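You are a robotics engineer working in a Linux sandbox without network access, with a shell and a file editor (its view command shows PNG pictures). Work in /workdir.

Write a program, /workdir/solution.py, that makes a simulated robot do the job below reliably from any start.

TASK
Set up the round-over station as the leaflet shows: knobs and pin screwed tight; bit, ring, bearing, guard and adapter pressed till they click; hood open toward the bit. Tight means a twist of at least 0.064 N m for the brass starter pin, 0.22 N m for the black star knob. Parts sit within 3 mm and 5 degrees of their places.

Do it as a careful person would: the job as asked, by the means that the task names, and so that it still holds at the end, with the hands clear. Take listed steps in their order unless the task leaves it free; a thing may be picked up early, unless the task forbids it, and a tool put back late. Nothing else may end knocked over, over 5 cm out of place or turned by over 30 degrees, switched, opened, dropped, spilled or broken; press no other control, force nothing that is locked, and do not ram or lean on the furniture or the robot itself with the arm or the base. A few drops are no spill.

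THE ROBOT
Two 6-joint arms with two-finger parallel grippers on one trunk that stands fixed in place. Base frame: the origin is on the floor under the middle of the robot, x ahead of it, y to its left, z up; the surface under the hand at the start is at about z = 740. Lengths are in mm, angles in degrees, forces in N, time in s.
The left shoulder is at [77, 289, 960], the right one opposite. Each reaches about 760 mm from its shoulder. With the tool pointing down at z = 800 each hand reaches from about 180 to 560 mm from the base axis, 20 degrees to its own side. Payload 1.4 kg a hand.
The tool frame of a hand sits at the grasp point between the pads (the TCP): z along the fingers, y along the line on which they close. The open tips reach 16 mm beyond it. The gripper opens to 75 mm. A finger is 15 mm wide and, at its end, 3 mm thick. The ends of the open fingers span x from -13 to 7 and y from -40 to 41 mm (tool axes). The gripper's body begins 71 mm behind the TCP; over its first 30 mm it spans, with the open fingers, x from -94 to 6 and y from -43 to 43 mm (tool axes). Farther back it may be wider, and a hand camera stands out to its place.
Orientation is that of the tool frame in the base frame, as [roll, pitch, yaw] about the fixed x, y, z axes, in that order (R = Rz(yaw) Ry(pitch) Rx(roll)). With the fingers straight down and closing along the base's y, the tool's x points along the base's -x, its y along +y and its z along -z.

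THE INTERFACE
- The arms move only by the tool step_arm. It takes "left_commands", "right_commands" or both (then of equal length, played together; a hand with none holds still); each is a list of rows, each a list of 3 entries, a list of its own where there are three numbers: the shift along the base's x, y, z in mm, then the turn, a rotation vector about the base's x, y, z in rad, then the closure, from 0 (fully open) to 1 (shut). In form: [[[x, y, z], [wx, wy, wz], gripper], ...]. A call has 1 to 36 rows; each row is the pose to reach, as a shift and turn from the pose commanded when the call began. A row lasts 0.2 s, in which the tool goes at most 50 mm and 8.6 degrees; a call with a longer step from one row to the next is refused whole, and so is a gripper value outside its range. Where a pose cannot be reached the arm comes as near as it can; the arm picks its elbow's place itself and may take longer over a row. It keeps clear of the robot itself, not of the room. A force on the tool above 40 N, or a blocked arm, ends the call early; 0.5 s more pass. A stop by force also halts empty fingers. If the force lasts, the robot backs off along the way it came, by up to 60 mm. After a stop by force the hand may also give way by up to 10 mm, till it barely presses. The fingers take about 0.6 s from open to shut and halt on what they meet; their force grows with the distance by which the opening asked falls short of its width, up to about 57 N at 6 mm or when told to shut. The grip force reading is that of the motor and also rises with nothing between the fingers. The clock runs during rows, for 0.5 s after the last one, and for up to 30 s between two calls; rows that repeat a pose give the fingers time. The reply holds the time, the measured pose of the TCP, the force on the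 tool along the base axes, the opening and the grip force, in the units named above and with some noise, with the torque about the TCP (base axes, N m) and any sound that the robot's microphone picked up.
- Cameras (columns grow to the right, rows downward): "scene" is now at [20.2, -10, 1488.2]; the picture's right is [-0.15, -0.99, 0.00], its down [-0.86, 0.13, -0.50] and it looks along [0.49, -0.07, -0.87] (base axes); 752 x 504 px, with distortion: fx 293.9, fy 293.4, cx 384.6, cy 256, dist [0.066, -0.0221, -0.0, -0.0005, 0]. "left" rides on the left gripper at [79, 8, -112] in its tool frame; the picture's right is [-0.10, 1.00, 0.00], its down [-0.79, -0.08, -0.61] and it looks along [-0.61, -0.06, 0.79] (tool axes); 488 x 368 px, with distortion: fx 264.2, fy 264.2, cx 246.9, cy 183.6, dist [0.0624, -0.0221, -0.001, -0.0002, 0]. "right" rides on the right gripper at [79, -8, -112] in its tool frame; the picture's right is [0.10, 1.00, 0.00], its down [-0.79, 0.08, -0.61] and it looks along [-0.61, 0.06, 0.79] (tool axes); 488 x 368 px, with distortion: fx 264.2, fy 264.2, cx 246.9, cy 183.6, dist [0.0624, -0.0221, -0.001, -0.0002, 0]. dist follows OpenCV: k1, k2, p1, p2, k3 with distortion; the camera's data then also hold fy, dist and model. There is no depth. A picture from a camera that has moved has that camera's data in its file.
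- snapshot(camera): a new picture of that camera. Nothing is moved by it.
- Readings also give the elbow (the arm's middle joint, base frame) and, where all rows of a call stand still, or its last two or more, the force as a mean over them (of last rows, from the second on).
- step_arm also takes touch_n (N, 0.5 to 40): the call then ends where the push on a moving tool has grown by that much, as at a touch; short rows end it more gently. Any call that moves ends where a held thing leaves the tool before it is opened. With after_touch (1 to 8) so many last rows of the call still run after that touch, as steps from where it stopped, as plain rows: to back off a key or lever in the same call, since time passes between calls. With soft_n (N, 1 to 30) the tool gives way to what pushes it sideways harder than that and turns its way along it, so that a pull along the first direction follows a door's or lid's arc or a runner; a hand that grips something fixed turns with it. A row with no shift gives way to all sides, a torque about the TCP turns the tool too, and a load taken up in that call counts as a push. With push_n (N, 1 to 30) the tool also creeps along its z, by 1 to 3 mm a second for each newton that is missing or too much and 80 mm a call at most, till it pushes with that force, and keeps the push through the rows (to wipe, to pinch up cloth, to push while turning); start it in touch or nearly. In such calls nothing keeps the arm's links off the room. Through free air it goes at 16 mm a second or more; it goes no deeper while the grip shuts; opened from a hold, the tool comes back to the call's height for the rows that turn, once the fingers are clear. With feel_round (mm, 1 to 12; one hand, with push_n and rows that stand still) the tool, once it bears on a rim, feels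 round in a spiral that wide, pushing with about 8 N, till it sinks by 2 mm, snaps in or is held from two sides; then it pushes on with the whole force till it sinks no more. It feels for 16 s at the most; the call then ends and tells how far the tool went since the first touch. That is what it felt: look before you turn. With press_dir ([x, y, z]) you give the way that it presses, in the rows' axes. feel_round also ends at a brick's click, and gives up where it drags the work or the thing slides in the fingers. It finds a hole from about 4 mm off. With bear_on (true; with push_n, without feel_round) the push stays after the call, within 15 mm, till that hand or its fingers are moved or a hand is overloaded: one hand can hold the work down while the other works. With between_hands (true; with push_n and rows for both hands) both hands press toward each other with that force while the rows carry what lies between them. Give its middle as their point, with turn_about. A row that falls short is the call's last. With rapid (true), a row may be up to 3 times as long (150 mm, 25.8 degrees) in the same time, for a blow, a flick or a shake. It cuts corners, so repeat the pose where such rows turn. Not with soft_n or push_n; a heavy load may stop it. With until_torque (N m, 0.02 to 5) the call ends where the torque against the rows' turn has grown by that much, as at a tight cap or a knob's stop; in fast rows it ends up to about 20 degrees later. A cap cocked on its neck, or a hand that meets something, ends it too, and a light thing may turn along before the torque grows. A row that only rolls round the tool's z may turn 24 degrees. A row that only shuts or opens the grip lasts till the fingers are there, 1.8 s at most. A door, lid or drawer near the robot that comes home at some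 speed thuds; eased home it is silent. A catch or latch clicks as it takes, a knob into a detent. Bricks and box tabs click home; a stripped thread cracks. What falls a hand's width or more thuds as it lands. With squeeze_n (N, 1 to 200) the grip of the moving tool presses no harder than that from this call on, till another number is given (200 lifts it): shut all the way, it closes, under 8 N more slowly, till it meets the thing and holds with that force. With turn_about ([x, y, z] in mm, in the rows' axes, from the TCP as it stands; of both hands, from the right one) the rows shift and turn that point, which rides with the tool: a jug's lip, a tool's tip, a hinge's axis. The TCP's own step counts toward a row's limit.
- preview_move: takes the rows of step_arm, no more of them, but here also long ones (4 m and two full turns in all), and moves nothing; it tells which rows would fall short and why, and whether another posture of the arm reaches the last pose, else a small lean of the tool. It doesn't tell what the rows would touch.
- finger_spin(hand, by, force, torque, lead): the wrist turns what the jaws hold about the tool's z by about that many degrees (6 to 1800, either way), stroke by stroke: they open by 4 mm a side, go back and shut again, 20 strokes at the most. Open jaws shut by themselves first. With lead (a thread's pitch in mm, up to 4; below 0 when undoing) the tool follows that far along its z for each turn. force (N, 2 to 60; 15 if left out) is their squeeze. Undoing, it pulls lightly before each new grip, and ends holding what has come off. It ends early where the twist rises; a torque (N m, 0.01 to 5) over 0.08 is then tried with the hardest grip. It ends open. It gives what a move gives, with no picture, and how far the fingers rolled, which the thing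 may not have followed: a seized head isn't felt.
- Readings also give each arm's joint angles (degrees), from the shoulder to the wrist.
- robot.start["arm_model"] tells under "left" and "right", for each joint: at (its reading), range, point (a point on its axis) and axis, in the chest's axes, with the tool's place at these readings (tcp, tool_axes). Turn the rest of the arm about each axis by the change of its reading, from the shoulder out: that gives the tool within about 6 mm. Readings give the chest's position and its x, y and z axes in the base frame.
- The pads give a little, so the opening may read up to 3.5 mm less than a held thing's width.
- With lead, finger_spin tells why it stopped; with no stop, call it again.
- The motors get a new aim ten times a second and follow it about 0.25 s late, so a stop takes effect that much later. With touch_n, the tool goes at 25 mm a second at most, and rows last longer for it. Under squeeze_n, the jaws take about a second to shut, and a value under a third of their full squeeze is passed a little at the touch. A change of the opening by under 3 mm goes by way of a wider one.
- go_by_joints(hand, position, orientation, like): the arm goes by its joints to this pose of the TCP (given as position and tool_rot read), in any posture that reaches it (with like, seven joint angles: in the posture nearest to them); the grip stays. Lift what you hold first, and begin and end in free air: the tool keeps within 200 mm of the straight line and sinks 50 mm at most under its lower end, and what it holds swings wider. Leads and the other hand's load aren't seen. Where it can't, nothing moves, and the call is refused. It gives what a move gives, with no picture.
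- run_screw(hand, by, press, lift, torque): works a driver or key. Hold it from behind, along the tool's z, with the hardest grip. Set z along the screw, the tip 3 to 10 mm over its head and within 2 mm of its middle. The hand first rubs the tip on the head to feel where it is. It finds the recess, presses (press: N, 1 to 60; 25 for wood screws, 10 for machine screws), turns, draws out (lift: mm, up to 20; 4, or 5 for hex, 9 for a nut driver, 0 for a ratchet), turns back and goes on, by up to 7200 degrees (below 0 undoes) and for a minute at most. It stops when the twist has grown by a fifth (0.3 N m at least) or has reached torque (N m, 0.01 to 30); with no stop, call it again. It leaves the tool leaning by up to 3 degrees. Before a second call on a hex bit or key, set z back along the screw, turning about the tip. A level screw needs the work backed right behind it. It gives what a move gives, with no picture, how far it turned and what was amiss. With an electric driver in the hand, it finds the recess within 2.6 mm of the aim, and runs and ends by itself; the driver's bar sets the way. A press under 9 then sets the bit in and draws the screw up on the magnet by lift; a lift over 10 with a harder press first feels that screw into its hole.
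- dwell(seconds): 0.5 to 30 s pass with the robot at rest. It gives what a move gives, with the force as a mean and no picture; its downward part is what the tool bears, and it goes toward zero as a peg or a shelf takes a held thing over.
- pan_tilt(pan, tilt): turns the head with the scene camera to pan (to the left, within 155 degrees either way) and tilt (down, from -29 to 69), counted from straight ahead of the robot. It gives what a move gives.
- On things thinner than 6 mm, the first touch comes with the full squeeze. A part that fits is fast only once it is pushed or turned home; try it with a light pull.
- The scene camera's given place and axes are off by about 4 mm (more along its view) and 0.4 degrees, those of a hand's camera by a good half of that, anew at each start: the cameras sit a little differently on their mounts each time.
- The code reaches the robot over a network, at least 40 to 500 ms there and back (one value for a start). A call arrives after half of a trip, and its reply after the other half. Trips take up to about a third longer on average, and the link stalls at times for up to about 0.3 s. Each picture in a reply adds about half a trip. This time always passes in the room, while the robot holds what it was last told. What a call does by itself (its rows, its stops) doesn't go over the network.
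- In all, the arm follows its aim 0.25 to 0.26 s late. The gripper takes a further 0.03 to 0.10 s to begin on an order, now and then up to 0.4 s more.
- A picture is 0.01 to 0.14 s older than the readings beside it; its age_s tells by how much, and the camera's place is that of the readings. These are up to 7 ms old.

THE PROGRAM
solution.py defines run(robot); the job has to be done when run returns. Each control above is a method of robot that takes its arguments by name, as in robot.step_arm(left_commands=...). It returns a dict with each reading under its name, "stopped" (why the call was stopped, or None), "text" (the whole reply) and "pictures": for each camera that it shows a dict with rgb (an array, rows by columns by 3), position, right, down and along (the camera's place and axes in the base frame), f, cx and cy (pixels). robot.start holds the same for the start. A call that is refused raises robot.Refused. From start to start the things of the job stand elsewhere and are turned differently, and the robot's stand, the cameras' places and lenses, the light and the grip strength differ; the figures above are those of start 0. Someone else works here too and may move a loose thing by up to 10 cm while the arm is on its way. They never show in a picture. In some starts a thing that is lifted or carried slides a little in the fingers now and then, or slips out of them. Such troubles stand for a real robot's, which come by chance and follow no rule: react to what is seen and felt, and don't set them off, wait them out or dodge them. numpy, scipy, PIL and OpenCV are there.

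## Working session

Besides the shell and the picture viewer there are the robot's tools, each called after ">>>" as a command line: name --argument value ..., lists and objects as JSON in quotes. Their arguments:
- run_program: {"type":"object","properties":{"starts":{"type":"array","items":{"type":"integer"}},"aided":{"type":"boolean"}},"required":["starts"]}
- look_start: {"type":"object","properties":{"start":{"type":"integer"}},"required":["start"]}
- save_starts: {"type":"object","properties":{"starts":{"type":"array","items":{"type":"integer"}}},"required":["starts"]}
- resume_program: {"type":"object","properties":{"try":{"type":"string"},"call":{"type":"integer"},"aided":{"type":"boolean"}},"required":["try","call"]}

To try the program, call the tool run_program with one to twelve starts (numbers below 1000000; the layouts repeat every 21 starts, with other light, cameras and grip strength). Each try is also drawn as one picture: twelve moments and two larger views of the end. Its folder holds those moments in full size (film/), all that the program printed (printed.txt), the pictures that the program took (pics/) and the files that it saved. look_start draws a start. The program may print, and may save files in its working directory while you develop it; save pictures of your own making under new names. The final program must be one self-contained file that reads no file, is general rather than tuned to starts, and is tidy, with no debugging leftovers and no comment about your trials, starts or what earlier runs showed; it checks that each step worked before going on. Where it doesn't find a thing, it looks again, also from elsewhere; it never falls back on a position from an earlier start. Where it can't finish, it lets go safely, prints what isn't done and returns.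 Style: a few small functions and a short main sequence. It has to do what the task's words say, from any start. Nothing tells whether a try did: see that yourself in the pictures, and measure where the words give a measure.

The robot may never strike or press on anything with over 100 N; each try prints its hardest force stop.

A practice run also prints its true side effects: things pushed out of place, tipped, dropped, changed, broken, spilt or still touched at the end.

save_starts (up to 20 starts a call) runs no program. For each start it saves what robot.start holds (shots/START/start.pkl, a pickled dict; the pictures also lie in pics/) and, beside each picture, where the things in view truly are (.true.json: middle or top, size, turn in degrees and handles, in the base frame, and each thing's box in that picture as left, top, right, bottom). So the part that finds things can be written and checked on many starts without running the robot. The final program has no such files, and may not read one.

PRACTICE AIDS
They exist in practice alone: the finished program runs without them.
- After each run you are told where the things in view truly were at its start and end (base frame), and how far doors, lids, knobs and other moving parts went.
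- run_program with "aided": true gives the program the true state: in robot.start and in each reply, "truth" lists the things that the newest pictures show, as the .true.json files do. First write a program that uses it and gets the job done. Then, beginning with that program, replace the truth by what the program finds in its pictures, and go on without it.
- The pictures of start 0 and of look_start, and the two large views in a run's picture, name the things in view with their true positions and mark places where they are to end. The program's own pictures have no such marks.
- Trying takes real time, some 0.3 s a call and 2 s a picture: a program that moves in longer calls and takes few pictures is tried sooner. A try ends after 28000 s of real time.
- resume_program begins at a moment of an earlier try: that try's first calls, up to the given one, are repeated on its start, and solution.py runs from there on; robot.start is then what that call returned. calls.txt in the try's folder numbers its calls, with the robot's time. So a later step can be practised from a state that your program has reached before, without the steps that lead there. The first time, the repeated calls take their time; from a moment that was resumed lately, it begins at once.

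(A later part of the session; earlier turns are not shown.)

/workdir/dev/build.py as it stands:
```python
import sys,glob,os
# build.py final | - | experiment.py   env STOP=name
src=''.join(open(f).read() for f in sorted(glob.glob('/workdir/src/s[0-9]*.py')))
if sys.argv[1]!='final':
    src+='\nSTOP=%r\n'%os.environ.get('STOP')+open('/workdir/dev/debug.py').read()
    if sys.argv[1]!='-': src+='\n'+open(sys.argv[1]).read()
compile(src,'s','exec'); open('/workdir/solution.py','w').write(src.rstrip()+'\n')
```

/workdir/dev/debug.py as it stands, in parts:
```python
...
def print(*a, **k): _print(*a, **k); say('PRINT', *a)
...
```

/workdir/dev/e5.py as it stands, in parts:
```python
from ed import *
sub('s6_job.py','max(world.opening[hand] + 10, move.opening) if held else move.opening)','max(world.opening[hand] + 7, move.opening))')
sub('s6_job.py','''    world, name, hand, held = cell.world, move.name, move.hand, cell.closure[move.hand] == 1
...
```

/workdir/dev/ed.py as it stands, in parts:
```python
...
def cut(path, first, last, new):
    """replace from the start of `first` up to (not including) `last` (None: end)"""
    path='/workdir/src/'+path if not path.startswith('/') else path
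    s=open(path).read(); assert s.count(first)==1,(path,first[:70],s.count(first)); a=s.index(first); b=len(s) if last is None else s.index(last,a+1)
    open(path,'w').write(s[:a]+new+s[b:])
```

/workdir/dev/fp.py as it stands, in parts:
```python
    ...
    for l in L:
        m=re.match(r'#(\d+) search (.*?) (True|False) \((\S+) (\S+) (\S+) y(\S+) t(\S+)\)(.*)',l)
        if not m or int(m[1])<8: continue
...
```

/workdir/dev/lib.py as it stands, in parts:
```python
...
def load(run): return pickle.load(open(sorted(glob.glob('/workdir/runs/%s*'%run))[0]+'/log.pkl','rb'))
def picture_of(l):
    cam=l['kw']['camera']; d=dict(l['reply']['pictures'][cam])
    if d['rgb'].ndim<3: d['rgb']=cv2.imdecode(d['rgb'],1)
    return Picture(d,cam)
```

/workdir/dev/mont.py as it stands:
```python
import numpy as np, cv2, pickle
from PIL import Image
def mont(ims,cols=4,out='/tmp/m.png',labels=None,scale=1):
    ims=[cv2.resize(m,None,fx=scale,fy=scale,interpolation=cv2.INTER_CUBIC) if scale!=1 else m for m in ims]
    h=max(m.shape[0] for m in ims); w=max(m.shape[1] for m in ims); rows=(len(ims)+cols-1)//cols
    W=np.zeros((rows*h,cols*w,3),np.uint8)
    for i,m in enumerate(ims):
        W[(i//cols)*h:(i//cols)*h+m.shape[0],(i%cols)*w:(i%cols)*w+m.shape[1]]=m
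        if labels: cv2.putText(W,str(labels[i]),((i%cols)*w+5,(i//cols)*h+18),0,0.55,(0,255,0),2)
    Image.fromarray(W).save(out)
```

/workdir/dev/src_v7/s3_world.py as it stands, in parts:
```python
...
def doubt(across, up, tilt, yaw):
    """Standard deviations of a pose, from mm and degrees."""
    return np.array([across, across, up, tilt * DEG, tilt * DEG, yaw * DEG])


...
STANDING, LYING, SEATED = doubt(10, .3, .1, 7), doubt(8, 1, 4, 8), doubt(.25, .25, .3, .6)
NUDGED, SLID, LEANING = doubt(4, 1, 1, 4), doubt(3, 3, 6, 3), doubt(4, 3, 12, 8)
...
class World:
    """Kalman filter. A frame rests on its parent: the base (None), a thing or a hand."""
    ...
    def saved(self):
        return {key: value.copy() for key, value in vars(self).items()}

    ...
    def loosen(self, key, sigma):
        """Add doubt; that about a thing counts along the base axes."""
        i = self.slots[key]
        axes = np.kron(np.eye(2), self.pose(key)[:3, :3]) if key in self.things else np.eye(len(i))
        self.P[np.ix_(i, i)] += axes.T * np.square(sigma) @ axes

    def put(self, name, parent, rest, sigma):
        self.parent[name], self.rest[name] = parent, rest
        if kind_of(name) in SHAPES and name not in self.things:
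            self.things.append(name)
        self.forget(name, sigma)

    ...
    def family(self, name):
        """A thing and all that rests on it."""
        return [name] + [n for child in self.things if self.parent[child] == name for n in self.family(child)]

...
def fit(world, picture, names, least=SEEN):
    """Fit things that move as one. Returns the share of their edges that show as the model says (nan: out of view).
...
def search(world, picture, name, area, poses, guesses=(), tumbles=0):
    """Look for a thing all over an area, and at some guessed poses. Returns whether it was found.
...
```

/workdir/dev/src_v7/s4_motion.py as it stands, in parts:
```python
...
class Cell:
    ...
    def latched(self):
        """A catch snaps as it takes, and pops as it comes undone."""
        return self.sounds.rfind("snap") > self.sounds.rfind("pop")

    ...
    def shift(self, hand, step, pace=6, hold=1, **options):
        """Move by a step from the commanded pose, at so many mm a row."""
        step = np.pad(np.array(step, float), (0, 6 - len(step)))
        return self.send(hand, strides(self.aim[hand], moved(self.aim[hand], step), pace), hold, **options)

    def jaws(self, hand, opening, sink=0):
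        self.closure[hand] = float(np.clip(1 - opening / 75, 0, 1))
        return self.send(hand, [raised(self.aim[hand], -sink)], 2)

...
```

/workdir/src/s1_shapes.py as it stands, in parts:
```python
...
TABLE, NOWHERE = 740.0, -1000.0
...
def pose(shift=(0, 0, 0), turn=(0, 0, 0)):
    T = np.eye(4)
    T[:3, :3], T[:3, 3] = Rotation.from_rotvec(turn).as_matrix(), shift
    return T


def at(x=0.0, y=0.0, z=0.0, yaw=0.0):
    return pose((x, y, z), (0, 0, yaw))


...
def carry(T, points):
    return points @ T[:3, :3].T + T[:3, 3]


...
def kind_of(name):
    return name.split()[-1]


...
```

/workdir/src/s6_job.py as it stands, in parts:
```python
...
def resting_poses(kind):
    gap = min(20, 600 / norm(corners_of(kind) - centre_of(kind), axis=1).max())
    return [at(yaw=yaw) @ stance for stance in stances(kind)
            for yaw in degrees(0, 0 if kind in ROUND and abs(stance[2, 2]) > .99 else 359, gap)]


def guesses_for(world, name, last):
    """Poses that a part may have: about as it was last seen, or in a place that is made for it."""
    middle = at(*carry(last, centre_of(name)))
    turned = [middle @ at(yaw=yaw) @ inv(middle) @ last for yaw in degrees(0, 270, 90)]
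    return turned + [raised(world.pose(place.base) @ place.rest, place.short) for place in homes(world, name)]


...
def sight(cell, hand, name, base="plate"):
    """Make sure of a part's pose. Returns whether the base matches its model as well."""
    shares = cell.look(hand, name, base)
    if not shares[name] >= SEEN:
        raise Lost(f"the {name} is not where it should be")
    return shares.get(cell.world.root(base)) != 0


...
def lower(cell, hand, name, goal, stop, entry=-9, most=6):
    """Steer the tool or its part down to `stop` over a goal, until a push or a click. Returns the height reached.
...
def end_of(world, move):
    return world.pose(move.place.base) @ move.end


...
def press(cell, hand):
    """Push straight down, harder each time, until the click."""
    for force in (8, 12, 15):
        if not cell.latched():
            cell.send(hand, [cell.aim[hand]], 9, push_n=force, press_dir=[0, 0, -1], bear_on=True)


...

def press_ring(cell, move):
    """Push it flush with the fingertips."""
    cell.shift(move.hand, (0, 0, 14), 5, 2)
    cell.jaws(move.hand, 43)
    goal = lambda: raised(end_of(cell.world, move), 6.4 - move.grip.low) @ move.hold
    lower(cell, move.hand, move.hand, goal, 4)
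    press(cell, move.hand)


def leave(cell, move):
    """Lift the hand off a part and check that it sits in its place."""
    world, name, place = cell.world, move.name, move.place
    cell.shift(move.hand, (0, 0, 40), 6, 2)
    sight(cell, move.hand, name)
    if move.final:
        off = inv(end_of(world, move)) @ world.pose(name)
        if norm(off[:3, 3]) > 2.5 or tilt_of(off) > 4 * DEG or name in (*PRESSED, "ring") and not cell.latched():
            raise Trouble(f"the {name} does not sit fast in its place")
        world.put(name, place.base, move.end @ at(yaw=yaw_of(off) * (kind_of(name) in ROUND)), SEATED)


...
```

```bash
cd /workdir/dev; cat > a.py <<'E'
import glob,re,sys,collections,numpy as np
for d in sorted(glob.glob('/workdir/runs/0[12]*')):
    try: L=open(d+'/trace.txt').read().split('\n')
    except: continue
    for i,l in enumerate(L):
        if 'left the tool' in l:
            mv=[x for x in L[:i] if ' MOVE ' in x]; 
            if not mv: continue
            lk=[x for x in L[:i] if ' look ' in x][-1]
            se=[x for x in L[i:] if ' search ' in x and '<' in x.split(')')[1][:3]][:1]
            se0=[x for x in L[i:] if ' search ' in x][:1]
            print(d[-12:],l.split()[0],re.search(r'row \d+',l)[0],mv[-1].split()[2:4],'from',re.findall(r'\((\S+ \S+ \S+)',lk)[-1:],'to',re.findall(r'\((\S+ \S+)',mv[-1])[-1],'landed',re.findall(r'<.*?>',se[0]) if se else '', 'stop',re.findall(r'\((\S+ \S+) -1000',se0[0]) if se0 else '')
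E
python3 a.py | cut -c1-210
```

```text
/017_start12 #14 row 10 ['bit', 'left'] from ['422.3 355.4 780.4'] to 482.1 21.7 landed  stop 
/017_start12 #14 row 10 ['bit', 'left'] from ['422.3 355.4 780.4'] to 482.1 21.7 landed  stop 
/017_start12 #16 row 10 ['bit', 'left'] from ['422.3 355.4 780.4'] to 482.1 21.7 landed  stop 
/018_start12 #755 row 1 ['left', 'featherboard'] from ['617.4 338.9 820.1'] to 502.7 110.7 landed  stop 
/018_start12 #755 row 1 ['left', 'featherboard'] from ['617.4 338.9 820.1'] to 502.7 110.7 landed  stop 
s/018_start4 #221 row 12 ['fence', 'right'] from ['513.5 -361.8 759.9'] to 312.5 -367.4 landed  stop 
s/018_start4 #221 row 12 ['fence', 'right'] from ['513.5 -361.8 759.9'] to 312.5 -367.4 landed  stop 
s/018_start4 #223 row 12 ['fence', 'right'] from ['513.5 -361.8 759.9'] to 312.5 -367.4 landed  stop 
s/019_start2 #222 row 8 ['fence', 'right'] from ['513.8 -406.7 749.7'] to 509.8 -88.8 landed ['<512 -427 769 y86 t0>'] stop []
s/019_start3 #15 row 19 ['bit', 'left'] from ['432.0 338.0 780.2'] to 433.1 -17.6 landed ['<502 273 773 y-72 t67>'] stop []
s/020_start1 #15 row 31 ['bit', 'left'] from ['323.7 220.0 783.0'] to 435.5 -121.1 landed ['<423 -70 798 y56 t130>'] stop []
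/020_start12 #155 row 19 ['bit', 'left'] from ['313.6 28.5 777.5'] to 480.2 25.8 landed ['<369 4 756 y162 t90>'] stop []
s/022_start1 #132 row 27 ['pin', 'right'] from ['315.9 176.8 793.1'] to 387.8 -185.3 landed ['<419 -68 787 y-80 t90>'] stop []
023_start123 #14 row 8 ['bit', 'left'] from ['408.3 277.5 779.1'] to 437.9 -20.4 landed ['<359 267 758 y19 t130>'] stop []
025_start128 #15 row 10 ['bit', 'left'] from ['414.8 278.8 781.0'] to 475.8 -77.2 landed ['<402 381 755 y78 t67>'] stop []
026_start131 #241 row 8 ['fence', 'right'] from ['410.5 -345.8 767.8'] to 466.9 -49.9 landed ['<406 -368 769 y88 t0>'] stop []
026_start135 #91 row 22 ['bearing', 'left'] from ['335.3 163.9 801.7'] to 433.3 -34.9 landed ['<436 13 784 y-1 t0>'] stop []
027_start202 #139 row 20 ['pin', 'left'] from ['386.8 252.8 795.1'] to 384.3 -87.9 landed ['<476 210 774 y136 t126>'] stop []
027_start210 #82 row 20 ['bearing', 'left'] from ['341.2 186.4 801.2'] to 427.0 -33.6 landed ['<438 54 784 y3 t0>'] stop []
027_start210 #247 row 11 ['fence', 'right'] from ['541.1 -362.9 740.0'] to 368.9 -376.0 landed ['<551 -369 769 y94 t0>'] stop []
```

```bash
cd /workdir/dev; cp -r ../src src_v8; cat > a.py <<'E'
from ed import *
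cut('s6_job.py','def press_ring','def leave','''def press_ring(cell, move):
    """Push it flush with the fingertips; if it doesn't click, look where it lies and push again."""
    world, hand = cell.world, move.hand
    goal = lambda: at(*world.pose("ring")[:2, 3] - end_of(world, move)[:2, 3], 4) @ end_of(world, move) @ move.hold
    for _ in range(4):
        if not cell.latched():
            cell.shift(hand, (0, 0, 14), 5, 2)
            cell.jaws(hand, 43)
            world.loosen("ring", doubt(1.5, 1.5, 2, 0))
            sight(cell, hand, "ring")
            lower(cell, hand, hand, goal, 0, 5)
            press(cell, hand)


''')
E
cat ed.py; cat mkd.sh
```

```text
def sub(path, old, new):
    path='/workdir/src/'+path if not path.startswith('/') else path
    s=open(path).read(); assert s.count(old)==1,(path,old[:70],s.count(old)); open(path,'w').write(s.replace(old,new))
def cut(path, first, last, new):
    """replace from the start of `first` up to (not including) `last` (None: end)"""
    path='/workdir/src/'+path if not path.startswith('/') else path
    s=open(path).read(); assert s.count(first)==1,(path,first[:70],s.count(first)); a=s.index(first); b=len(s) if last is None else s.index(last,a+1)
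    open(path,'w').write(s[:a]+new+s[b:])
# mkd.sh "list or None" count seed
python3 -c "import sys; open('/tmp/d1.py','w').write(open('/workdir/dev/d1.py').read() % (sys.argv[1], int(sys.argv[2]), int(sys.argv[3])))" "$1" $2 $3 && python3 /workdir/dev/build.py /tmp/d1.py
```

```bash
cd /workdir/dev; sed -i 's/sight(cell, hand, "ring")/cell.look(hand, "ring")/; s/lower(cell, hand, hand, goal, 0, 5)/lower(cell, hand, hand, goal, 4, 5)/' a.py; python3 a.py; python3 build.py -
cat > cache.py <<'E'
# cache.py part nparts: cache the trial poses of logged searches
from lib import *
import lib,re
jobs=[]
for d in sorted(glob.glob('/workdir/runs/02[3-7]*')):
    J=[]
    for l in open(d+'/trace.txt'):
        m=re.match(r'#(\d+) search (.*?) (True|False) ',l)
        if m and int(m[1])>8 and kind_of(m[2]) in('pin','bearing','bit','knob','featherboard','guard','ring'): J.append((int(m[1]),m[2]))
    if J: jobs.append((d.split('/')[-1],J[::max(1,len(J)//14)]))
k,K=int(sys.argv[1]),int(sys.argv[2]); out=[]; TR=[]; _tp=try_pose
def tp(world,picture,name,T,sigma):
    r=_tp(world,picture,name,T,sigma); TR.append((r.worth,r.pose,sigma is LEANING)); return r
lib.try_pose=tp
for run,J in jobs[k::K]:
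    N={l['n']:l for l in load(run)}
    for n,name in J:
        l=N[n]; h=l['kw']['camera']
        if h=='scene': continue
        w=World(); vars(w).update({k:v.copy() for k,v in l['before'].items()}); w.P=w.P.astype(float); pic=picture_of(l)
        w.put(name,None,at(z=NOWHERE),STANDING)
        for f in ('plate','holder'): fit(w,pic,w.family(f))
        base=w.saved(); spot=carry(w.pose(h),np.array([0,0,130])); r=130
        TR.clear(); search(w,pic,name,(spot[0]-r,spot[0]+r,spot[1]-r,spot[1]+r,9e9),resting_poses(kind_of(name)),guesses_for(w,name,at(z=NOWHERE)),50)
        base['P']=base['P'].astype(np.float32)
        out.append(dict(run=run,n=n,name=name,world=base,l=dict(kw=l['kw'],reply=l['reply']),trials=list(TR)))
        pickle.dump(out,open('/tmp/cache%d.pkl'%k,'wb'))
print('done',len(out))
E
(nohup python3 cache.py 0 2 > /tmp/c0.log 2>&1 &) ; (nohup python3 cache.py 1 2 > /tmp/c1.log 2>&1 &); sleep 45; cat /tmp/c0.log /tmp/c1.log; ls -la /tmp/cache*
```

```text
-rw-r--r-- 1 agent agent 1819140 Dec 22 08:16 /tmp/cache0.pkl
-rw-r--r-- 1 agent agent 1807874 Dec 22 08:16 /tmp/cache1.pkl
```

>>> run_program --starts '[317,318,319,320,321,322,324,325,327,328,329,330]' --aided true

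```text
start 317: the program ran to its end; ended at 566 s after 177 calls; force stops 1, the hardest at 44 N; side effects: none; picture: runs/028_start317/film.png
truly, at the start (base frame, mm): aluminium fence middle [508.0, -427.0, 769.0], turned -2.0 degrees; grey dust hood middle [359.0, -217.0, 767.0], turned -70.0 degrees; yellow featherboard middle [598.0, 214.0, 786.0], turned -108.0 degrees; yellow featherboard middle [572.0, 136.0, 786.0], turned -108.0 degrees; yellow round-over bit middle [421.0, 280.0, 769.0], turned -108.0 degrees; red insert ring middle [530.0, 236.0, 769.0], turned -108.0 degrees; guide bearing middle [390.0, 189.0, 767.0], turned -108.0 degrees; brass starter pin middle [405.0, 235.0, 769.0], turned -108.0 degrees; orange bit guard middle [506.0, 159.0, 777.0], turned -108.0 degrees; blue hose adapter middle [546.0, -312.0, 762.0], turned -77.0 degrees; black star knob middle [469.0, 256.0, 786.0], turned -108.0 degrees; black star knob middle [444.0, 180.0, 786.0], turned -108.0 degrees; cream slat middle [563.0, 423.0, 760.0], turned 0.0 degrees; red slat middle [563.0, 390.0, 760.0], turned 0.0 degrees; brown slat middle [563.0, 456.0, 760.0], turned 0.0 degrees; brown slat middle [563.0, 357.0, 760.0], turned 0.0 degrees
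truly, at the end (base frame, mm): aluminium fence middle [508.0, -427.0, 769.0], turned -2.0 degrees; grey dust hood middle [359.0, -217.0, 767.0], turned -70.0 degrees; yellow featherboard middle [598.0, 214.0, 786.0], turned -108.0 degrees; yellow featherboard middle [572.0, 136.0, 786.0], turned -108.0 degrees; yellow round-over bit middle [490.0, -80.0, 771.0], turned -124.0 degrees; red insert ring middle [490.0, -80.0, 776.0], turned -115.0 degrees; guide bearing middle [390.0, 189.0, 767.0], turned -108.0 degrees; brass starter pin middle [405.0, 235.0, 769.0], turned -108.0 degrees; orange bit guard middle [506.0, 159.0, 777.0], turned -108.0 degrees; blue hose adapter middle [546.0, -312.0, 762.0], turned -77.0 degrees; black star knob middle [469.0, 256.0, 786.0], turned -108.0 degrees; black star knob middle [444.0, 180.0, 786.0], turned -108.0 degrees; brown slat middle [563.0, 456.0, 760.0], turned 0.0 degrees; cream slat middle [563.0, 423.0, 760.0], turned 0.0 degrees; red slat middle [563.0, 489.0, 760.0], turned 0.0 degrees; red slat middle [563.0, 390.0, 760.0], turned 0.0 degrees
Trouble: the ring does not sit fast in its place.
Trouble: the fingers missed the ring.
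Trouble: no grip brings the ring to its place.
Trouble: the fingers missed the ring.
Trouble: the fingers missed the ring.
Trouble: the fingers missed the ring.
Trouble: the fingers missed the ring.
Trouble: the fingers missed the ring.
Trouble: the left hand is blocked.
Stopped: the ring could not be mounted. Not done: ring, bearing, pin, fence, left knob, right knob, hood, adapter, right featherboard, left featherboard, guard.

start 318: the program ran to its end; ended at 971 s after 296 calls; force stops 1, the hardest at 40 N; side effects: none; picture: runs/028_start318/film.png
truly, at the start (base frame, mm): aluminium fence middle [543.0, -368.0, 769.0], turned 2.0 degrees; grey dust hood middle [363.0, -249.0, 767.0], turned -65.0 degrees; yellow featherboard middle [614.0, 259.0, 786.0], turned -110.0 degrees; yellow featherboard middle [585.0, 182.0, 786.0], turned -110.0 degrees; yellow round-over bit middle [438.0, 331.0, 769.0], turned -110.0 degrees; red insert ring middle [546.0, 283.0, 769.0], turned -110.0 degrees; guide bearing middle [405.0, 241.0, 767.0], turned -110.0 degrees; brass starter pin middle [422.0, 286.0, 769.0], turned -110.0 degrees; orange bit guard middle [520.0, 207.0, 777.0], turned -110.0 degrees; blue hose adapter middle [626.0, -182.0, 762.0], turned -63.0 degrees; black star knob middle [486.0, 305.0, 786.0], turned -110.0 degrees; black star knob middle [459.0, 230.0, 786.0], turned -110.0 degrees; red slat middle [513.0, 440.0, 760.0], turned 0.0 degrees; cream slat middle [513.0, 473.0, 760.0], turned 0.0 degrees; brown slat middle [513.0, 407.0, 760.0], turned 0.0 degrees; brown slat middle [513.0, 506.0, 760.0], turned 0.0 degrees
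truly, at the end (base frame, mm): aluminium fence middle [543.0, -368.0, 769.0], turned 2.0 degrees; grey dust hood middle [363.0, -249.0, 767.0], turned -65.0 degrees; yellow featherboard middle [614.0, 259.0, 786.0], turned -110.0 degrees; yellow featherboard middle [585.0, 182.0, 786.0], turned -110.0 degrees; yellow round-over bit middle [440.0, -30.0, 771.0], turned -113.0 degrees; red insert ring middle [440.0, -30.0, 776.0], turned -132.0 degrees; guide bearing middle [405.0, 241.0, 767.0], turned -110.0 degrees; brass starter pin middle [422.0, 286.0, 769.0], turned -110.0 degrees; orange bit guard middle [520.0, 207.0, 777.0], turned -110.0 degrees; blue hose adapter middle [626.0, -182.0, 762.0], turned -63.0 degrees; black star knob middle [486.0, 305.0, 786.0], turned -110.0 degrees; black star knob middle [459.0, 230.0, 786.0], turned -110.0 degrees; red slat middle [513.0, 440.0, 760.0], turned 0.0 degrees; brown slat middle [513.0, 407.0, 760.0], turned 0.0 degrees; cream slat middle [513.0, 473.0, 760.0], turned 0.0 degrees; brown slat middle [513.0, 506.0, 760.0], turned 0.0 degrees
Trouble: the ring does not sit fast in its place.
Trouble: the fingers missed the ring.
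Trouble: the fingers missed the ring.
Trouble: the fingers missed the ring.
Trouble: the fingers missed the ring.
Trouble: the fingers missed the ring.
Trouble: the fingers missed the ring.
Trouble: the fingers missed the ring.
Trouble: the fingers missed the ring.
Trouble: the fingers met something beside the ring.
Trouble: the fingers met something beside the ring.
Trouble: no grip brings the ring to its place.
Stopped: the ring could not be mounted. Not done: ring, bearing, pin, fence, left knob, right knob, hood, adapter, right featherboard, left featherboard, guard.

start 319: the program ran to its end; ended at 429 s after 131 calls; force stops 1, the hardest at 47 N; side effects: none; picture: runs/028_start319/film.png
truly, at the start (base frame, mm): aluminium fence middle [522.0, -370.0, 769.0], turned 0.0 degrees; grey dust hood middle [327.0, -206.0, 767.0], turned -77.0 degrees; yellow featherboard middle [626.0, 277.0, 786.0], turned -87.0 degrees; yellow featherboard middle [630.0, 195.0, 786.0], turned -87.0 degrees; yellow round-over bit middle [437.0, 276.0, 769.0], turned -87.0 degrees; red insert ring middle [555.0, 273.0, 769.0], turned -87.0 degrees; guide bearing middle [441.0, 180.0, 767.0], turned -87.0 degrees; brass starter pin middle [439.0, 228.0, 769.0], turned -87.0 degrees; orange bit guard middle [560.0, 193.0, 777.0], turned -87.0 degrees; blue hose adapter middle [527.0, -276.0, 762.0], turned -72.0 degrees; black star knob middle [491.0, 270.0, 786.0], turned -87.0 degrees; black star knob middle [495.0, 190.0, 786.0], turned -87.0 degrees; red slat middle [513.0, 440.0, 760.0], turned 0.0 degrees; brown slat middle [513.0, 407.0, 760.0], turned 0.0 degrees; cream slat middle [513.0, 473.0, 760.0], turned 0.0 degrees; brown slat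 middle [513.0, 506.0, 760.0], turned 0.0 degrees
truly, at the end (base frame, mm): aluminium fence middle [522.0, -370.0, 769.0], turned 0.0 degrees; grey dust hood middle [327.0, -206.0, 767.0], turned -77.0 degrees; yellow featherboard middle [626.0, 277.0, 786.0], turned -87.0 degrees; yellow featherboard middle [630.0, 195.0, 786.0], turned -87.0 degrees; yellow round-over bit middle [440.0, -30.0, 771.0], turned -114.0 degrees; red insert ring middle [440.0, -30.0, 776.0], turned -111.0 degrees; guide bearing middle [441.0, 180.0, 767.0], turned -87.0 degrees; brass starter pin middle [439.0, 228.0, 769.0], turned -87.0 degrees; orange bit guard middle [560.0, 193.0, 777.0], turned -87.0 degrees; blue hose adapter middle [527.0, -276.0, 762.0], turned -72.0 degrees; black star knob middle [491.0, 270.0, 786.0], turned -87.0 degrees; black star knob middle [495.0, 190.0, 786.0], turned -87.0 degrees; red slat middle [513.0, 440.0, 760.0], turned 0.0 degrees; cream slat middle [513.0, 473.0, 760.0], turned 0.0 degrees; brown slat middle [513.0, 407.0, 760.0], turned 0.0 degrees; brown slat middle [513.0, 506.0, 760.0], turned 0.0 degrees
Trouble: the ring does not sit fast in its place.
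Trouble: the fingers missed the ring.
Trouble: the fingers missed the ring.
Trouble: the fingers missed the ring.
Trouble: no grip brings the ring to its place.
Trouble: no grip brings the ring to its place.
Stopped: the ring could not be mounted. Not done: ring, bearing, pin, fence, left knob, right knob, hood, adapter, right featherboard, left featherboard, guard.

start 320: the program ran to its end; ended at 457 s after 147 calls; force stops 0; side effects: none; picture: runs/028_start320/film.png
truly, at the start (base frame, mm): aluminium fence middle [394.0, -364.0, 769.0], turned -1.0 degrees; grey dust hood middle [343.0, -217.0, 767.0], turned -114.0 degrees; yellow featherboard middle [529.0, 282.0, 786.0], turned -81.0 degrees; yellow featherboard middle [542.0, 201.0, 786.0], turned -81.0 degrees; yellow round-over bit middle [341.0, 259.0, 769.0], turned -81.0 degrees; red insert ring middle [459.0, 270.0, 769.0], turned -81.0 degrees; guide bearing middle [356.0, 165.0, 767.0], turned -81.0 degrees; brass starter pin middle [348.0, 212.0, 769.0], turned -81.0 degrees; orange bit guard middle [472.0, 191.0, 777.0], turned -81.0 degrees; blue hose adapter middle [586.0, -214.0, 762.0], turned -120.0 degrees; black star knob middle [395.0, 260.0, 786.0], turned -81.0 degrees; black star knob middle [408.0, 181.0, 786.0], turned -81.0 degrees; red slat middle [513.0, 440.0, 760.0], turned 0.0 degrees; cream slat middle [513.0, 473.0, 760.0], turned 0.0 degrees; brown slat middle [513.0, 407.0, 760.0], turned 0.0 degrees; brown slat middle [513.0, 506.0, 760.0], turned 0.0 degrees
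truly, at the end (base frame, mm): aluminium fence middle [394.0, -364.0, 769.0], turned -1.0 degrees; grey dust hood middle [343.0, -217.0, 767.0], turned -114.0 degrees; yellow featherboard middle [529.0, 282.0, 786.0], turned -81.0 degrees; yellow featherboard middle [542.0, 201.0, 786.0], turned -81.0 degrees; yellow round-over bit middle [440.0, -30.0, 771.0], turned -30.0 degrees; red insert ring middle [440.0, -30.0, 776.0], turned -112.0 degrees; guide bearing middle [356.0, 165.0, 767.0], turned -81.0 degrees; brass starter pin middle [348.0, 212.0, 769.0], turned -81.0 degrees; orange bit guard middle [474.0, 222.0, 775.0], turned -46.0 degrees; blue hose adapter middle [586.0, -214.0, 762.0], turned -120.0 degrees; black star knob middle [395.0, 260.0, 786.0], turned -81.0 degrees; black star knob middle [408.0, 181.0, 786.0], turned -81.0 degrees; red slat middle [513.0, 440.0, 760.0], turned 0.0 degrees; cream slat middle [513.0, 473.0, 760.0], turned 0.0 degrees; brown slat middle [513.0, 407.0, 760.0], turned 0.0 degrees; brown slat middle [513.0, 506.0, 760.0], turned 0.0 degrees
Trouble: the ring does not sit fast in its place.
Trouble: the fingers missed the ring.
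Trouble: no grip brings the ring to its place.
Trouble: no grip brings the ring to its place.
Trouble: the fingers missed the ring.
Trouble: the fingers missed the ring.
Stopped: the ring could not be mounted. Not done: ring, bearing, pin, fence, left knob, right knob, hood, adapter, right featherboard, left featherboard, guard.

start 321: the program ran to its end; ended at 551 s after 209 calls; force stops 0; side effects: none; picture: runs/028_start321/film.png
truly, at the start (base frame, mm): aluminium fence middle [490.0, -395.0, 769.0], turned -3.0 degrees; grey dust hood middle [372.0, -245.0, 767.0], turned -92.0 degrees; yellow featherboard middle [634.0, 223.0, 786.0], turned -96.0 degrees; yellow featherboard middle [626.0, 141.0, 786.0], turned -96.0 degrees; yellow round-over bit middle [447.0, 249.0, 769.0], turned -96.0 degrees; red insert ring middle [563.0, 229.0, 769.0], turned -96.0 degrees; guide bearing middle [437.0, 154.0, 767.0], turned -96.0 degrees; brass starter pin middle [442.0, 201.0, 769.0], turned -96.0 degrees; orange bit guard middle [556.0, 149.0, 777.0], turned -96.0 degrees; blue hose adapter middle [515.0, -254.0, 762.0], turned -69.0 degrees; black star knob middle [500.0, 236.0, 786.0], turned -96.0 degrees; black star knob middle [491.0, 156.0, 786.0], turned -96.0 degrees; cream slat middle [563.0, 423.0, 760.0], turned 0.0 degrees; brown slat middle [563.0, 456.0, 760.0], turned 0.0 degrees; red slat middle [563.0, 390.0, 760.0], turned 0.0 degrees; red slat middle [563.0, 489.0, 760.0], turned 0.0 degrees
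truly, at the end (base frame, mm): aluminium fence middle [490.0, -395.0, 769.0], turned -3.0 degrees; grey dust hood middle [372.0, -245.0, 767.0], turned -92.0 degrees; yellow featherboard middle [634.0, 223.0, 786.0], turned -96.0 degrees; yellow featherboard middle [626.0, 141.0, 786.0], turned -96.0 degrees; yellow round-over bit middle [490.0, -80.0, 771.0], turned -126.0 degrees; red insert ring middle [490.0, -80.0, 776.0], turned -114.0 degrees; guide bearing middle [437.0, 154.0, 767.0], turned -96.0 degrees; brass starter pin middle [442.0, 201.0, 769.0], turned -96.0 degrees; orange bit guard middle [556.0, 149.0, 777.0], turned -96.0 degrees; blue hose adapter middle [515.0, -254.0, 762.0], turned -69.0 degrees; black star knob middle [500.0, 236.0, 786.0], turned -96.0 degrees; black star knob middle [491.0, 156.0, 786.0], turned -96.0 degrees; brown slat middle [563.0, 456.0, 760.0], turned 0.0 degrees; cream slat middle [563.0, 423.0, 760.0], turned 0.0 degrees; red slat middle [563.0, 489.0, 760.0], turned 0.0 degrees; red slat middle [563.0, 390.0, 760.0], turned 0.0 degrees
Trouble: the ring does not sit fast in its place.
Trouble: no grip brings the ring to its place.
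Trouble: the fingers missed the ring.
Trouble: the fingers missed the ring.
Trouble: the fingers missed the ring.
Trouble: the fingers missed the ring.
Trouble: the fingers missed the ring.
Trouble: the fingers missed the ring.
Trouble: the fingers missed the ring.
Stopped: the ring could not be mounted. Not done: ring, bearing, pin, fence, left knob, right knob, hood, adapter, right featherboard, left featherboard, guard.

start 322: the program ran to its end; ended at 650 s after 234 calls; force stops 0; side effects: none; picture: runs/028_start322/film.png
truly, at the start (base frame, mm): aluminium fence middle [447.0, -455.0, 769.0], turned 2.0 degrees; grey dust hood middle [284.0, -233.0, 767.0], turned -82.0 degrees; yellow featherboard middle [573.0, 216.0, 786.0], turned -88.0 degrees; yellow featherboard middle [576.0, 134.0, 786.0], turned -88.0 degrees; yellow round-over bit middle [384.0, 216.0, 769.0], turned -88.0 degrees; red insert ring middle [502.0, 212.0, 769.0], turned -88.0 degrees; guide bearing middle [387.0, 120.0, 767.0], turned -88.0 degrees; brass starter pin middle [385.0, 168.0, 769.0], turned -88.0 degrees; orange bit guard middle [506.0, 132.0, 777.0], turned -88.0 degrees; blue hose adapter middle [581.0, -327.0, 762.0], turned -56.0 degrees; black star knob middle [438.0, 210.0, 786.0], turned -88.0 degrees; black star knob middle [441.0, 130.0, 786.0], turned -88.0 degrees; brown slat middle [513.0, 406.0, 760.0], turned 0.0 degrees; cream slat middle [513.0, 373.0, 760.0], turned 0.0 degrees; red slat middle [513.0, 439.0, 760.0], turned 0.0 degrees; red slat middle [513.0, 340.0, 760.0], turned 0.0 degrees
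truly, at the end (base frame, mm): aluminium fence middle [447.0, -455.0, 769.0], turned 2.0 degrees; grey dust hood middle [284.0, -233.0, 767.0], turned -82.0 degrees; yellow featherboard middle [573.0, 216.0, 786.0], turned -88.0 degrees; yellow featherboard middle [576.0, 134.0, 786.0], turned -88.0 degrees; yellow round-over bit middle [440.0, -130.0, 771.0], turned -127.0 degrees; red insert ring middle [440.0, -130.0, 776.0], turned -123.0 degrees; guide bearing middle [387.0, 120.0, 767.0], turned -88.0 degrees; brass starter pin middle [385.0, 168.0, 769.0], turned -88.0 degrees; orange bit guard middle [506.0, 132.0, 777.0], turned -88.0 degrees; blue hose adapter middle [581.0, -327.0, 762.0], turned -56.0 degrees; black star knob middle [438.0, 210.0, 786.0], turned -88.0 degrees; black star knob middle [441.0, 130.0, 786.0], turned -88.0 degrees; red slat middle [513.0, 439.0, 760.0], turned 0.0 degrees; brown slat middle [513.0, 406.0, 760.0], turned 0.0 degrees; cream slat middle [513.0, 472.0, 760.0], turned 0.0 degrees; cream slat middle [513.0, 373.0, 760.0], turned 0.0 degrees
Trouble: the ring does not sit fast in its place.
Trouble: the fingers missed the ring.
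Trouble: the fingers missed the ring.
Trouble: the fingers missed the ring.
Trouble: the fingers missed the ring.
Trouble: the fingers missed the ring.
Trouble: the fingers missed the ring.
Trouble: the fingers missed the ring.
Trouble: the fingers missed the ring.
Trouble: the fingers missed the ring.
Trouble: the fingers missed the ring.
Trouble: the fingers missed the ring.
Stopped: the ring could not be mounted. Not done: ring, bearing, pin, fence, left knob, right knob, hood, adapter, right featherboard, left featherboard, guard.

start 324: the program ran to its end; ended at 558 s after 175 calls; force stops 0; side effects: none; picture: runs/028_start324/film.png
truly, at the start (base frame, mm): aluminium fence middle [502.0, -358.0, 769.0], turned 2.0 degrees; grey dust hood middle [340.0, -217.0, 767.0], turned -111.0 degrees; yellow featherboard middle [526.0, 248.0, 786.0], turned -93.0 degrees; yellow featherboard middle [522.0, 166.0, 786.0], turned -93.0 degrees; yellow round-over bit middle [338.0, 267.0, 769.0], turned -93.0 degrees; red insert ring middle [455.0, 252.0, 769.0], turned -93.0 degrees; guide bearing middle [332.0, 171.0, 767.0], turned -93.0 degrees; brass starter pin middle [335.0, 219.0, 769.0], turned -93.0 degrees; orange bit guard middle [452.0, 172.0, 777.0], turned -93.0 degrees; blue hose adapter middle [520.0, -243.0, 762.0], turned -92.0 degrees; black star knob middle [391.0, 255.0, 786.0], turned -93.0 degrees; black star knob middle [386.0, 176.0, 786.0], turned -93.0 degrees; drilled bit holder middle [431.0, 213.0, 763.0], turned -93.0 degrees
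truly, at the end (base frame, mm): aluminium fence middle [502.0, -358.0, 769.0], turned 2.0 degrees; grey dust hood middle [340.0, -217.0, 767.0], turned -111.0 degrees; yellow featherboard middle [526.0, 248.0, 786.0], turned -93.0 degrees; yellow featherboard middle [522.0, 166.0, 786.0], turned -93.0 degrees; yellow round-over bit middle [440.0, -30.0, 771.0], turned -126.0 degrees; red insert ring middle [440.0, -30.0, 776.0], turned -128.0 degrees; guide bearing middle [332.0, 171.0, 767.0], turned -93.0 degrees; brass starter pin middle [335.0, 219.0, 769.0], turned -93.0 degrees; orange bit guard middle [452.0, 172.0, 777.0], turned -93.0 degrees; blue hose adapter middle [520.0, -243.0, 762.0], turned -92.0 degrees; black star knob middle [391.0, 255.0, 786.0], turned -93.0 degrees; black star knob middle [386.0, 176.0, 786.0], turned -93.0 degrees; red slat middle [513.0, 440.0, 760.0], turned 0.0 degrees; cream slat middle [513.0, 473.0, 760.0], turned 0.0 degrees; brown slat middle [513.0, 407.0, 760.0], turned 0.0 degrees; brown slat middle [513.0, 506.0, 760.0], turned 0.0 degrees
Trouble: the ring does not sit fast in its place.
Trouble: the fingers missed the ring.
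Trouble: the fingers missed the ring.
Trouble: the fingers missed the ring.
Trouble: the fingers missed the ring.
Trouble: the fingers met something beside the ring.
Trouble: no grip brings the ring to its place.
Trouble: no grip brings the ring to its place.
Stopped: the ring could not be mounted. Not done: ring, bearing, pin, fence, left knob, right knob, hood, adapter, right featherboard, left featherboard, guard.

start 325: the program ran to its end; ended at 501 s after 169 calls; force stops 0; side effects: none; picture: runs/028_start325/film.png
truly, at the start (base frame, mm): aluminium fence middle [469.0, -353.0, 769.0], turned -4.0 degrees; grey dust hood middle [325.0, -217.0, 767.0], turned -82.0 degrees; yellow featherboard middle [585.0, 295.0, 786.0], turned -84.0 degrees; yellow featherboard middle [594.0, 213.0, 786.0], turned -84.0 degrees; yellow round-over bit middle [396.0, 283.0, 769.0], turned -84.0 degrees; red insert ring middle [514.0, 287.0, 769.0], turned -84.0 degrees; guide bearing middle [406.0, 187.0, 767.0], turned -84.0 degrees; brass starter pin middle [401.0, 235.0, 769.0], turned -84.0 degrees; orange bit guard middle [524.0, 207.0, 777.0], turned -84.0 degrees; blue hose adapter middle [542.0, -208.0, 762.0], turned -107.0 degrees; black star knob middle [451.0, 280.0, 786.0], turned -84.0 degrees; black star knob middle [459.0, 201.0, 786.0], turned -84.0 degrees; red slat middle [513.0, 440.0, 760.0], turned 0.0 degrees; cream slat middle [513.0, 473.0, 760.0], turned 0.0 degrees; brown slat middle [513.0, 407.0, 760.0], turned 0.0 degrees; brown slat middle [513.0, 506.0, 760.0], turned 0.0 degrees
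truly, at the end (base frame, mm): aluminium fence middle [469.0, -353.0, 769.0], turned -4.0 degrees; grey dust hood middle [325.0, -217.0, 767.0], turned -82.0 degrees; yellow featherboard middle [585.0, 295.0, 786.0], turned -84.0 degrees; yellow featherboard middle [594.0, 213.0, 786.0], turned -84.0 degrees; yellow round-over bit middle [440.0, -30.0, 771.0], turned -126.0 degrees; red insert ring middle [440.0, -30.0, 776.0], turned -115.0 degrees; guide bearing middle [406.0, 187.0, 767.0], turned -84.0 degrees; brass starter pin middle [401.0, 235.0, 769.0], turned -84.0 degrees; orange bit guard middle [524.0, 207.0, 777.0], turned -84.0 degrees; blue hose adapter middle [542.0, -208.0, 762.0], turned -107.0 degrees; black star knob middle [451.0, 280.0, 786.0], turned -84.0 degrees; black star knob middle [459.0, 201.0, 786.0], turned -84.0 degrees; red slat middle [513.0, 440.0, 760.0], turned 0.0 degrees; brown slat middle [513.0, 407.0, 760.0], turned 0.0 degrees; cream slat middle [513.0, 473.0, 760.0], turned 0.0 degrees; brown slat middle [513.0, 506.0, 760.0], turned 0.0 degrees
Trouble: the ring does not sit fast in its place.
Trouble: the fingers missed the ring.
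Trouble: the fingers missed the ring.
Trouble: the fingers missed the ring.
Trouble: the fingers missed the ring.
Trouble: no grip brings the ring to its place.
Trouble: no grip brings the ring to its place.
Stopped: the ring could not be mounted. Not done: ring, bearing, pin, fence, left knob, right knob, hood, adapter, right featherboard, left featherboard, guard.

start 327: the program ran to its end; ended at 425 s after 134 calls; force stops 0; side effects: none; picture: runs/028_start327/film.png
truly, at the start (base frame, mm): aluminium fence middle [488.0, -303.0, 769.0], turned -5.0 degrees; grey dust hood middle [459.0, -186.0, 767.0], turned -88.0 degrees; yellow featherboard middle [614.0, 339.0, 786.0], turned -93.0 degrees; yellow featherboard middle [609.0, 257.0, 786.0], turned -93.0 degrees; yellow round-over bit middle [425.0, 356.0, 769.0], turned -93.0 degrees; red insert ring middle [542.0, 342.0, 769.0], turned -93.0 degrees; guide bearing middle [420.0, 260.0, 767.0], turned -93.0 degrees; brass starter pin middle [422.0, 308.0, 769.0], turned -93.0 degrees; orange bit guard middle [539.0, 262.0, 777.0], turned -93.0 degrees; blue hose adapter middle [531.0, -182.0, 762.0], turned -85.0 degrees; black star knob middle [478.0, 345.0, 786.0], turned -93.0 degrees; black star knob middle [474.0, 265.0, 786.0], turned -93.0 degrees; brown slat middle [563.0, 457.0, 760.0], turned 0.0 degrees; red slat middle [563.0, 490.0, 760.0], turned 0.0 degrees; cream slat middle [563.0, 523.0, 760.0], turned 0.0 degrees; brown slat middle [563.0, 556.0, 760.0], turned 0.0 degrees
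truly, at the end (base frame, mm): aluminium fence middle [488.0, -303.0, 769.0], turned -5.0 degrees; grey dust hood middle [459.0, -186.0, 767.0], turned -88.0 degrees; yellow featherboard middle [614.0, 339.0, 786.0], turned -93.0 degrees; yellow featherboard middle [609.0, 257.0, 786.0], turned -93.0 degrees; yellow round-over bit middle [490.0, 20.0, 771.0], turned -114.0 degrees; red insert ring middle [490.0, 20.0, 776.0], turned -130.0 degrees; guide bearing middle [420.0, 260.0, 767.0], turned -93.0 degrees; brass starter pin middle [422.0, 308.0, 769.0], turned -93.0 degrees; orange bit guard middle [539.0, 262.0, 777.0], turned -93.0 degrees; blue hose adapter middle [531.0, -182.0, 762.0], turned -85.0 degrees; black star knob middle [478.0, 345.0, 786.0], turned -93.0 degrees; black star knob middle [474.0, 265.0, 786.0], turned -93.0 degrees; brown slat middle [563.0, 457.0, 760.0], turned 0.0 degrees; red slat middle [563.0, 490.0, 760.0], turned 0.0 degrees; drilled bit holder middle [518.0, 303.0, 763.0], turned -93.0 degrees; cream slat middle [563.0, 523.0, 760.0], turned 0.0 degrees
Trouble: the ring does not sit fast in its place.
Trouble: the fingers missed the ring.
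Trouble: the fingers missed the ring.
Trouble: the fingers missed the ring.
Trouble: no grip brings the ring to its place.
Trouble: no grip brings the ring to its place.
Stopped: the ring could not be mounted. Not done: ring, bearing, pin, fence, left knob, right knob, hood, adapter, right featherboard, left featherboard, guard.

start 328: the program ran to its end; ended at 666 s after 212 calls; force stops 3, the hardest at 55 N; side effects: none; picture: runs/028_start328/film.png
truly, at the start (base frame, mm): aluminium fence middle [407.0, -376.0, 769.0], turned 0.0 degrees; grey dust hood middle [356.0, -246.0, 767.0], turned -117.0 degrees; yellow featherboard middle [573.0, 320.0, 786.0], turned -81.0 degrees; yellow featherboard middle [586.0, 239.0, 786.0], turned -81.0 degrees; yellow round-over bit middle [384.0, 297.0, 769.0], turned -81.0 degrees; red insert ring middle [502.0, 308.0, 769.0], turned -81.0 degrees; guide bearing middle [400.0, 202.0, 767.0], turned -81.0 degrees; brass starter pin middle [392.0, 250.0, 769.0], turned -81.0 degrees; orange bit guard middle [516.0, 229.0, 777.0], turned -81.0 degrees; blue hose adapter middle [509.0, -253.0, 762.0], turned -113.0 degrees; black star knob middle [439.0, 298.0, 786.0], turned -81.0 degrees; black star knob middle [452.0, 219.0, 786.0], turned -81.0 degrees; red slat middle [513.0, 440.0, 760.0], turned 0.0 degrees; brown slat middle [513.0, 407.0, 760.0], turned 0.0 degrees; cream slat middle [513.0, 473.0, 760.0], turned 0.0 degrees; brown slat middle [513.0, 506.0, 760.0], turned 0.0 degrees
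truly, at the end (base frame, mm): aluminium fence middle [407.0, -376.0, 769.0], turned 0.0 degrees; grey dust hood middle [356.0, -246.0, 767.0], turned -117.0 degrees; yellow featherboard middle [572.0, 320.0, 786.0], turned -81.0 degrees; yellow featherboard middle [586.0, 239.0, 786.0], turned -81.0 degrees; yellow round-over bit middle [440.0, -30.0, 771.0], turned -113.0 degrees; red insert ring middle [440.0, -30.0, 776.0], turned -127.0 degrees; guide bearing middle [400.0, 202.0, 767.0], turned -81.0 degrees; brass starter pin middle [392.0, 249.0, 769.0], turned -81.0 degrees; orange bit guard middle [516.0, 229.0, 777.0], turned -81.0 degrees; blue hose adapter middle [509.0, -253.0, 762.0], turned -113.0 degrees; black star knob middle [439.0, 297.0, 786.0], turned -81.0 degrees; black star knob middle [452.0, 219.0, 786.0], turned -81.0 degrees; red slat middle [513.0, 440.0, 760.0], turned 0.0 degrees; brown slat middle [513.0, 407.0, 760.0], turned 0.0 degrees; cream slat middle [513.0, 473.0, 760.0], turned 0.0 degrees; brown slat middle [513.0, 506.0, 760.0], turned 0.0 degrees
Trouble: the ring does not sit fast in its place.
Trouble: the fingers missed the ring.
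Trouble: no grip brings the ring to its place.
Trouble: the fingers missed the ring.
Trouble: the fingers missed the ring.
Trouble: the fingers missed the ring.
Trouble: the fingers missed the ring.
Trouble: the fingers missed the ring.
Trouble: the fingers missed the ring.
Stopped: the ring could not be mounted. Not done: ring, bearing, pin, fence, left knob, right knob, hood, adapter, right featherboard, left featherboard, guard.

start 329: the program ran to its end; ended at 685 s after 217 calls; force stops 1, the hardest at 48 N; side effects: none; picture: runs/028_start329/film.png
truly, at the start (base frame, mm): aluminium fence middle [491.0, -344.0, 769.0], turned -2.0 degrees; grey dust hood middle [392.0, -221.0, 767.0], turned -122.0 degrees; yellow featherboard middle [628.0, 291.0, 786.0], turned -90.0 degrees; yellow featherboard middle [628.0, 209.0, 786.0], turned -90.0 degrees; yellow round-over bit middle [438.0, 298.0, 769.0], turned -90.0 degrees; red insert ring middle [556.0, 290.0, 769.0], turned -90.0 degrees; guide bearing middle [438.0, 202.0, 767.0], turned -90.0 degrees; brass starter pin middle [438.0, 250.0, 769.0], turned -90.0 degrees; orange bit guard middle [558.0, 210.0, 777.0], turned -90.0 degrees; blue hose adapter middle [502.0, -243.0, 762.0], turned -80.0 degrees; black star knob middle [492.0, 290.0, 786.0], turned -90.0 degrees; black star knob middle [492.0, 210.0, 786.0], turned -90.0 degrees; red slat middle [513.0, 440.0, 760.0], turned 0.0 degrees; brown slat middle [513.0, 407.0, 760.0], turned 0.0 degrees; cream slat middle [513.0, 473.0, 760.0], turned 0.0 degrees; brown slat middle [513.0, 506.0, 760.0], turned 0.0 degrees
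truly, at the end (base frame, mm): aluminium fence middle [491.0, -344.0, 769.0], turned -2.0 degrees; grey dust hood middle [392.0, -221.0, 767.0], turned -122.0 degrees; yellow featherboard middle [628.0, 291.0, 786.0], turned -90.0 degrees; yellow featherboard middle [628.0, 209.0, 786.0], turned -90.0 degrees; yellow round-over bit middle [440.0, -30.0, 771.0], turned -114.0 degrees; red insert ring middle [440.0, -30.0, 776.0], turned -130.0 degrees; guide bearing middle [438.0, 202.0, 767.0], turned -90.0 degrees; brass starter pin middle [438.0, 250.0, 769.0], turned -90.0 degrees; orange bit guard middle [558.0, 210.0, 777.0], turned -90.0 degrees; blue hose adapter middle [502.0, -243.0, 762.0], turned -80.0 degrees; black star knob middle [492.0, 290.0, 786.0], turned -90.0 degrees; black star knob middle [492.0, 210.0, 786.0], turned -90.0 degrees; red slat middle [513.0, 440.0, 760.0], turned 0.0 degrees; brown slat middle [513.0, 407.0, 760.0], turned 0.0 degrees; cream slat middle [513.0, 473.0, 760.0], turned 0.0 degrees; brown slat middle [513.0, 506.0, 760.0], turned 0.0 degrees
Trouble: the ring does not sit fast in its place.
Trouble: the fingers missed the ring.
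Trouble: the fingers missed the ring.
Trouble: the fingers missed the ring.
Trouble: the fingers missed the ring.
Trouble: no grip brings the ring to its place.
Trouble: the fingers missed the ring.
Trouble: the fingers missed the ring.
Trouble: the fingers missed the ring.
Stopped: the ring could not be mounted. Not done: ring, bearing, pin, fence, left knob, right knob, hood, adapter, right featherboard, left featherboard, guard.

start 330: the program ran to its end; ended at 1069 s after 463 calls; force stops 1, the hardest at 54 N; side effects: none; picture: runs/028_start330/film.png
truly, at the start (base frame, mm): aluminium fence middle [526.0, -481.0, 769.0], turned 1.0 degrees; grey dust hood middle [312.0, -231.0, 767.0], turned -93.0 degrees; yellow featherboard middle [596.0, 186.0, 786.0], turned -85.0 degrees; yellow featherboard middle [603.0, 104.0, 786.0], turned -85.0 degrees; yellow round-over bit middle [407.0, 177.0, 769.0], turned -85.0 degrees; red insert ring middle [525.0, 179.0, 769.0], turned -85.0 degrees; guide bearing middle [414.0, 81.0, 767.0], turned -85.0 degrees; brass starter pin middle [411.0, 129.0, 769.0], turned -85.0 degrees; orange bit guard middle [533.0, 99.0, 777.0], turned -85.0 degrees; blue hose adapter middle [562.0, -346.0, 762.0], turned -58.0 degrees; black star knob middle [461.0, 174.0, 786.0], turned -85.0 degrees; black star knob middle [468.0, 94.0, 786.0], turned -85.0 degrees; brown slat middle [513.0, 406.0, 760.0], turned 0.0 degrees; cream slat middle [513.0, 373.0, 760.0], turned 0.0 degrees; red slat middle [513.0, 439.0, 760.0], turned 0.0 degrees; red slat middle [513.0, 340.0, 760.0], turned 0.0 degrees
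truly, at the end (base frame, mm): aluminium fence middle [526.0, -481.0, 769.0], turned 1.0 degrees; grey dust hood middle [312.0, -231.0, 767.0], turned -93.0 degrees; yellow featherboard middle [596.0, 186.0, 786.0], turned -85.0 degrees; yellow featherboard middle [603.0, 104.0, 786.0], turned -85.0 degrees; yellow round-over bit middle [440.0, -130.0, 771.0], turned -114.0 degrees; red insert ring middle [440.0, -130.0, 776.0], turned -175.0 degrees; guide bearing middle [415.0, 82.0, 767.0], turned -85.0 degrees; brass starter pin middle [411.0, 129.0, 769.0], turned -85.0 degrees; orange bit guard middle [533.0, 99.0, 777.0], turned -85.0 degrees; blue hose adapter middle [562.0, -346.0, 762.0], turned -58.0 degrees; black star knob middle [461.0, 174.0, 786.0], turned -85.0 degrees; black star knob middle [468.0, 94.0, 786.0], turned -85.0 degrees; red slat middle [513.0, 439.0, 760.0], turned 0.0 degrees; cream slat middle [513.0, 472.0, 760.0], turned 0.0 degrees; brown slat middle [513.0, 406.0, 760.0], turned 0.0 degrees; cream slat middle [513.0, 373.0, 760.0], turned 0.0 degrees
Trouble: the ring does not go in.
Trouble: the ring does not sit fast in its place.
Trouble: the fingers missed the ring.
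Trouble: the fingers missed the ring.
Trouble: the fingers missed the ring.
Trouble: the fingers missed the ring.
Trouble: the fingers missed the ring.
Trouble: the fingers missed the ring.
Trouble: the fingers missed the ring.
Trouble: the fingers missed the ring.
Trouble: the fingers missed the ring.
Trouble: the fingers missed the ring.
Stopped: the ring could not be mounted. Not done: ring, bearing, pin, fence, left knob, right knob, hood, adapter, right featherboard, left featherboard, guard.
```

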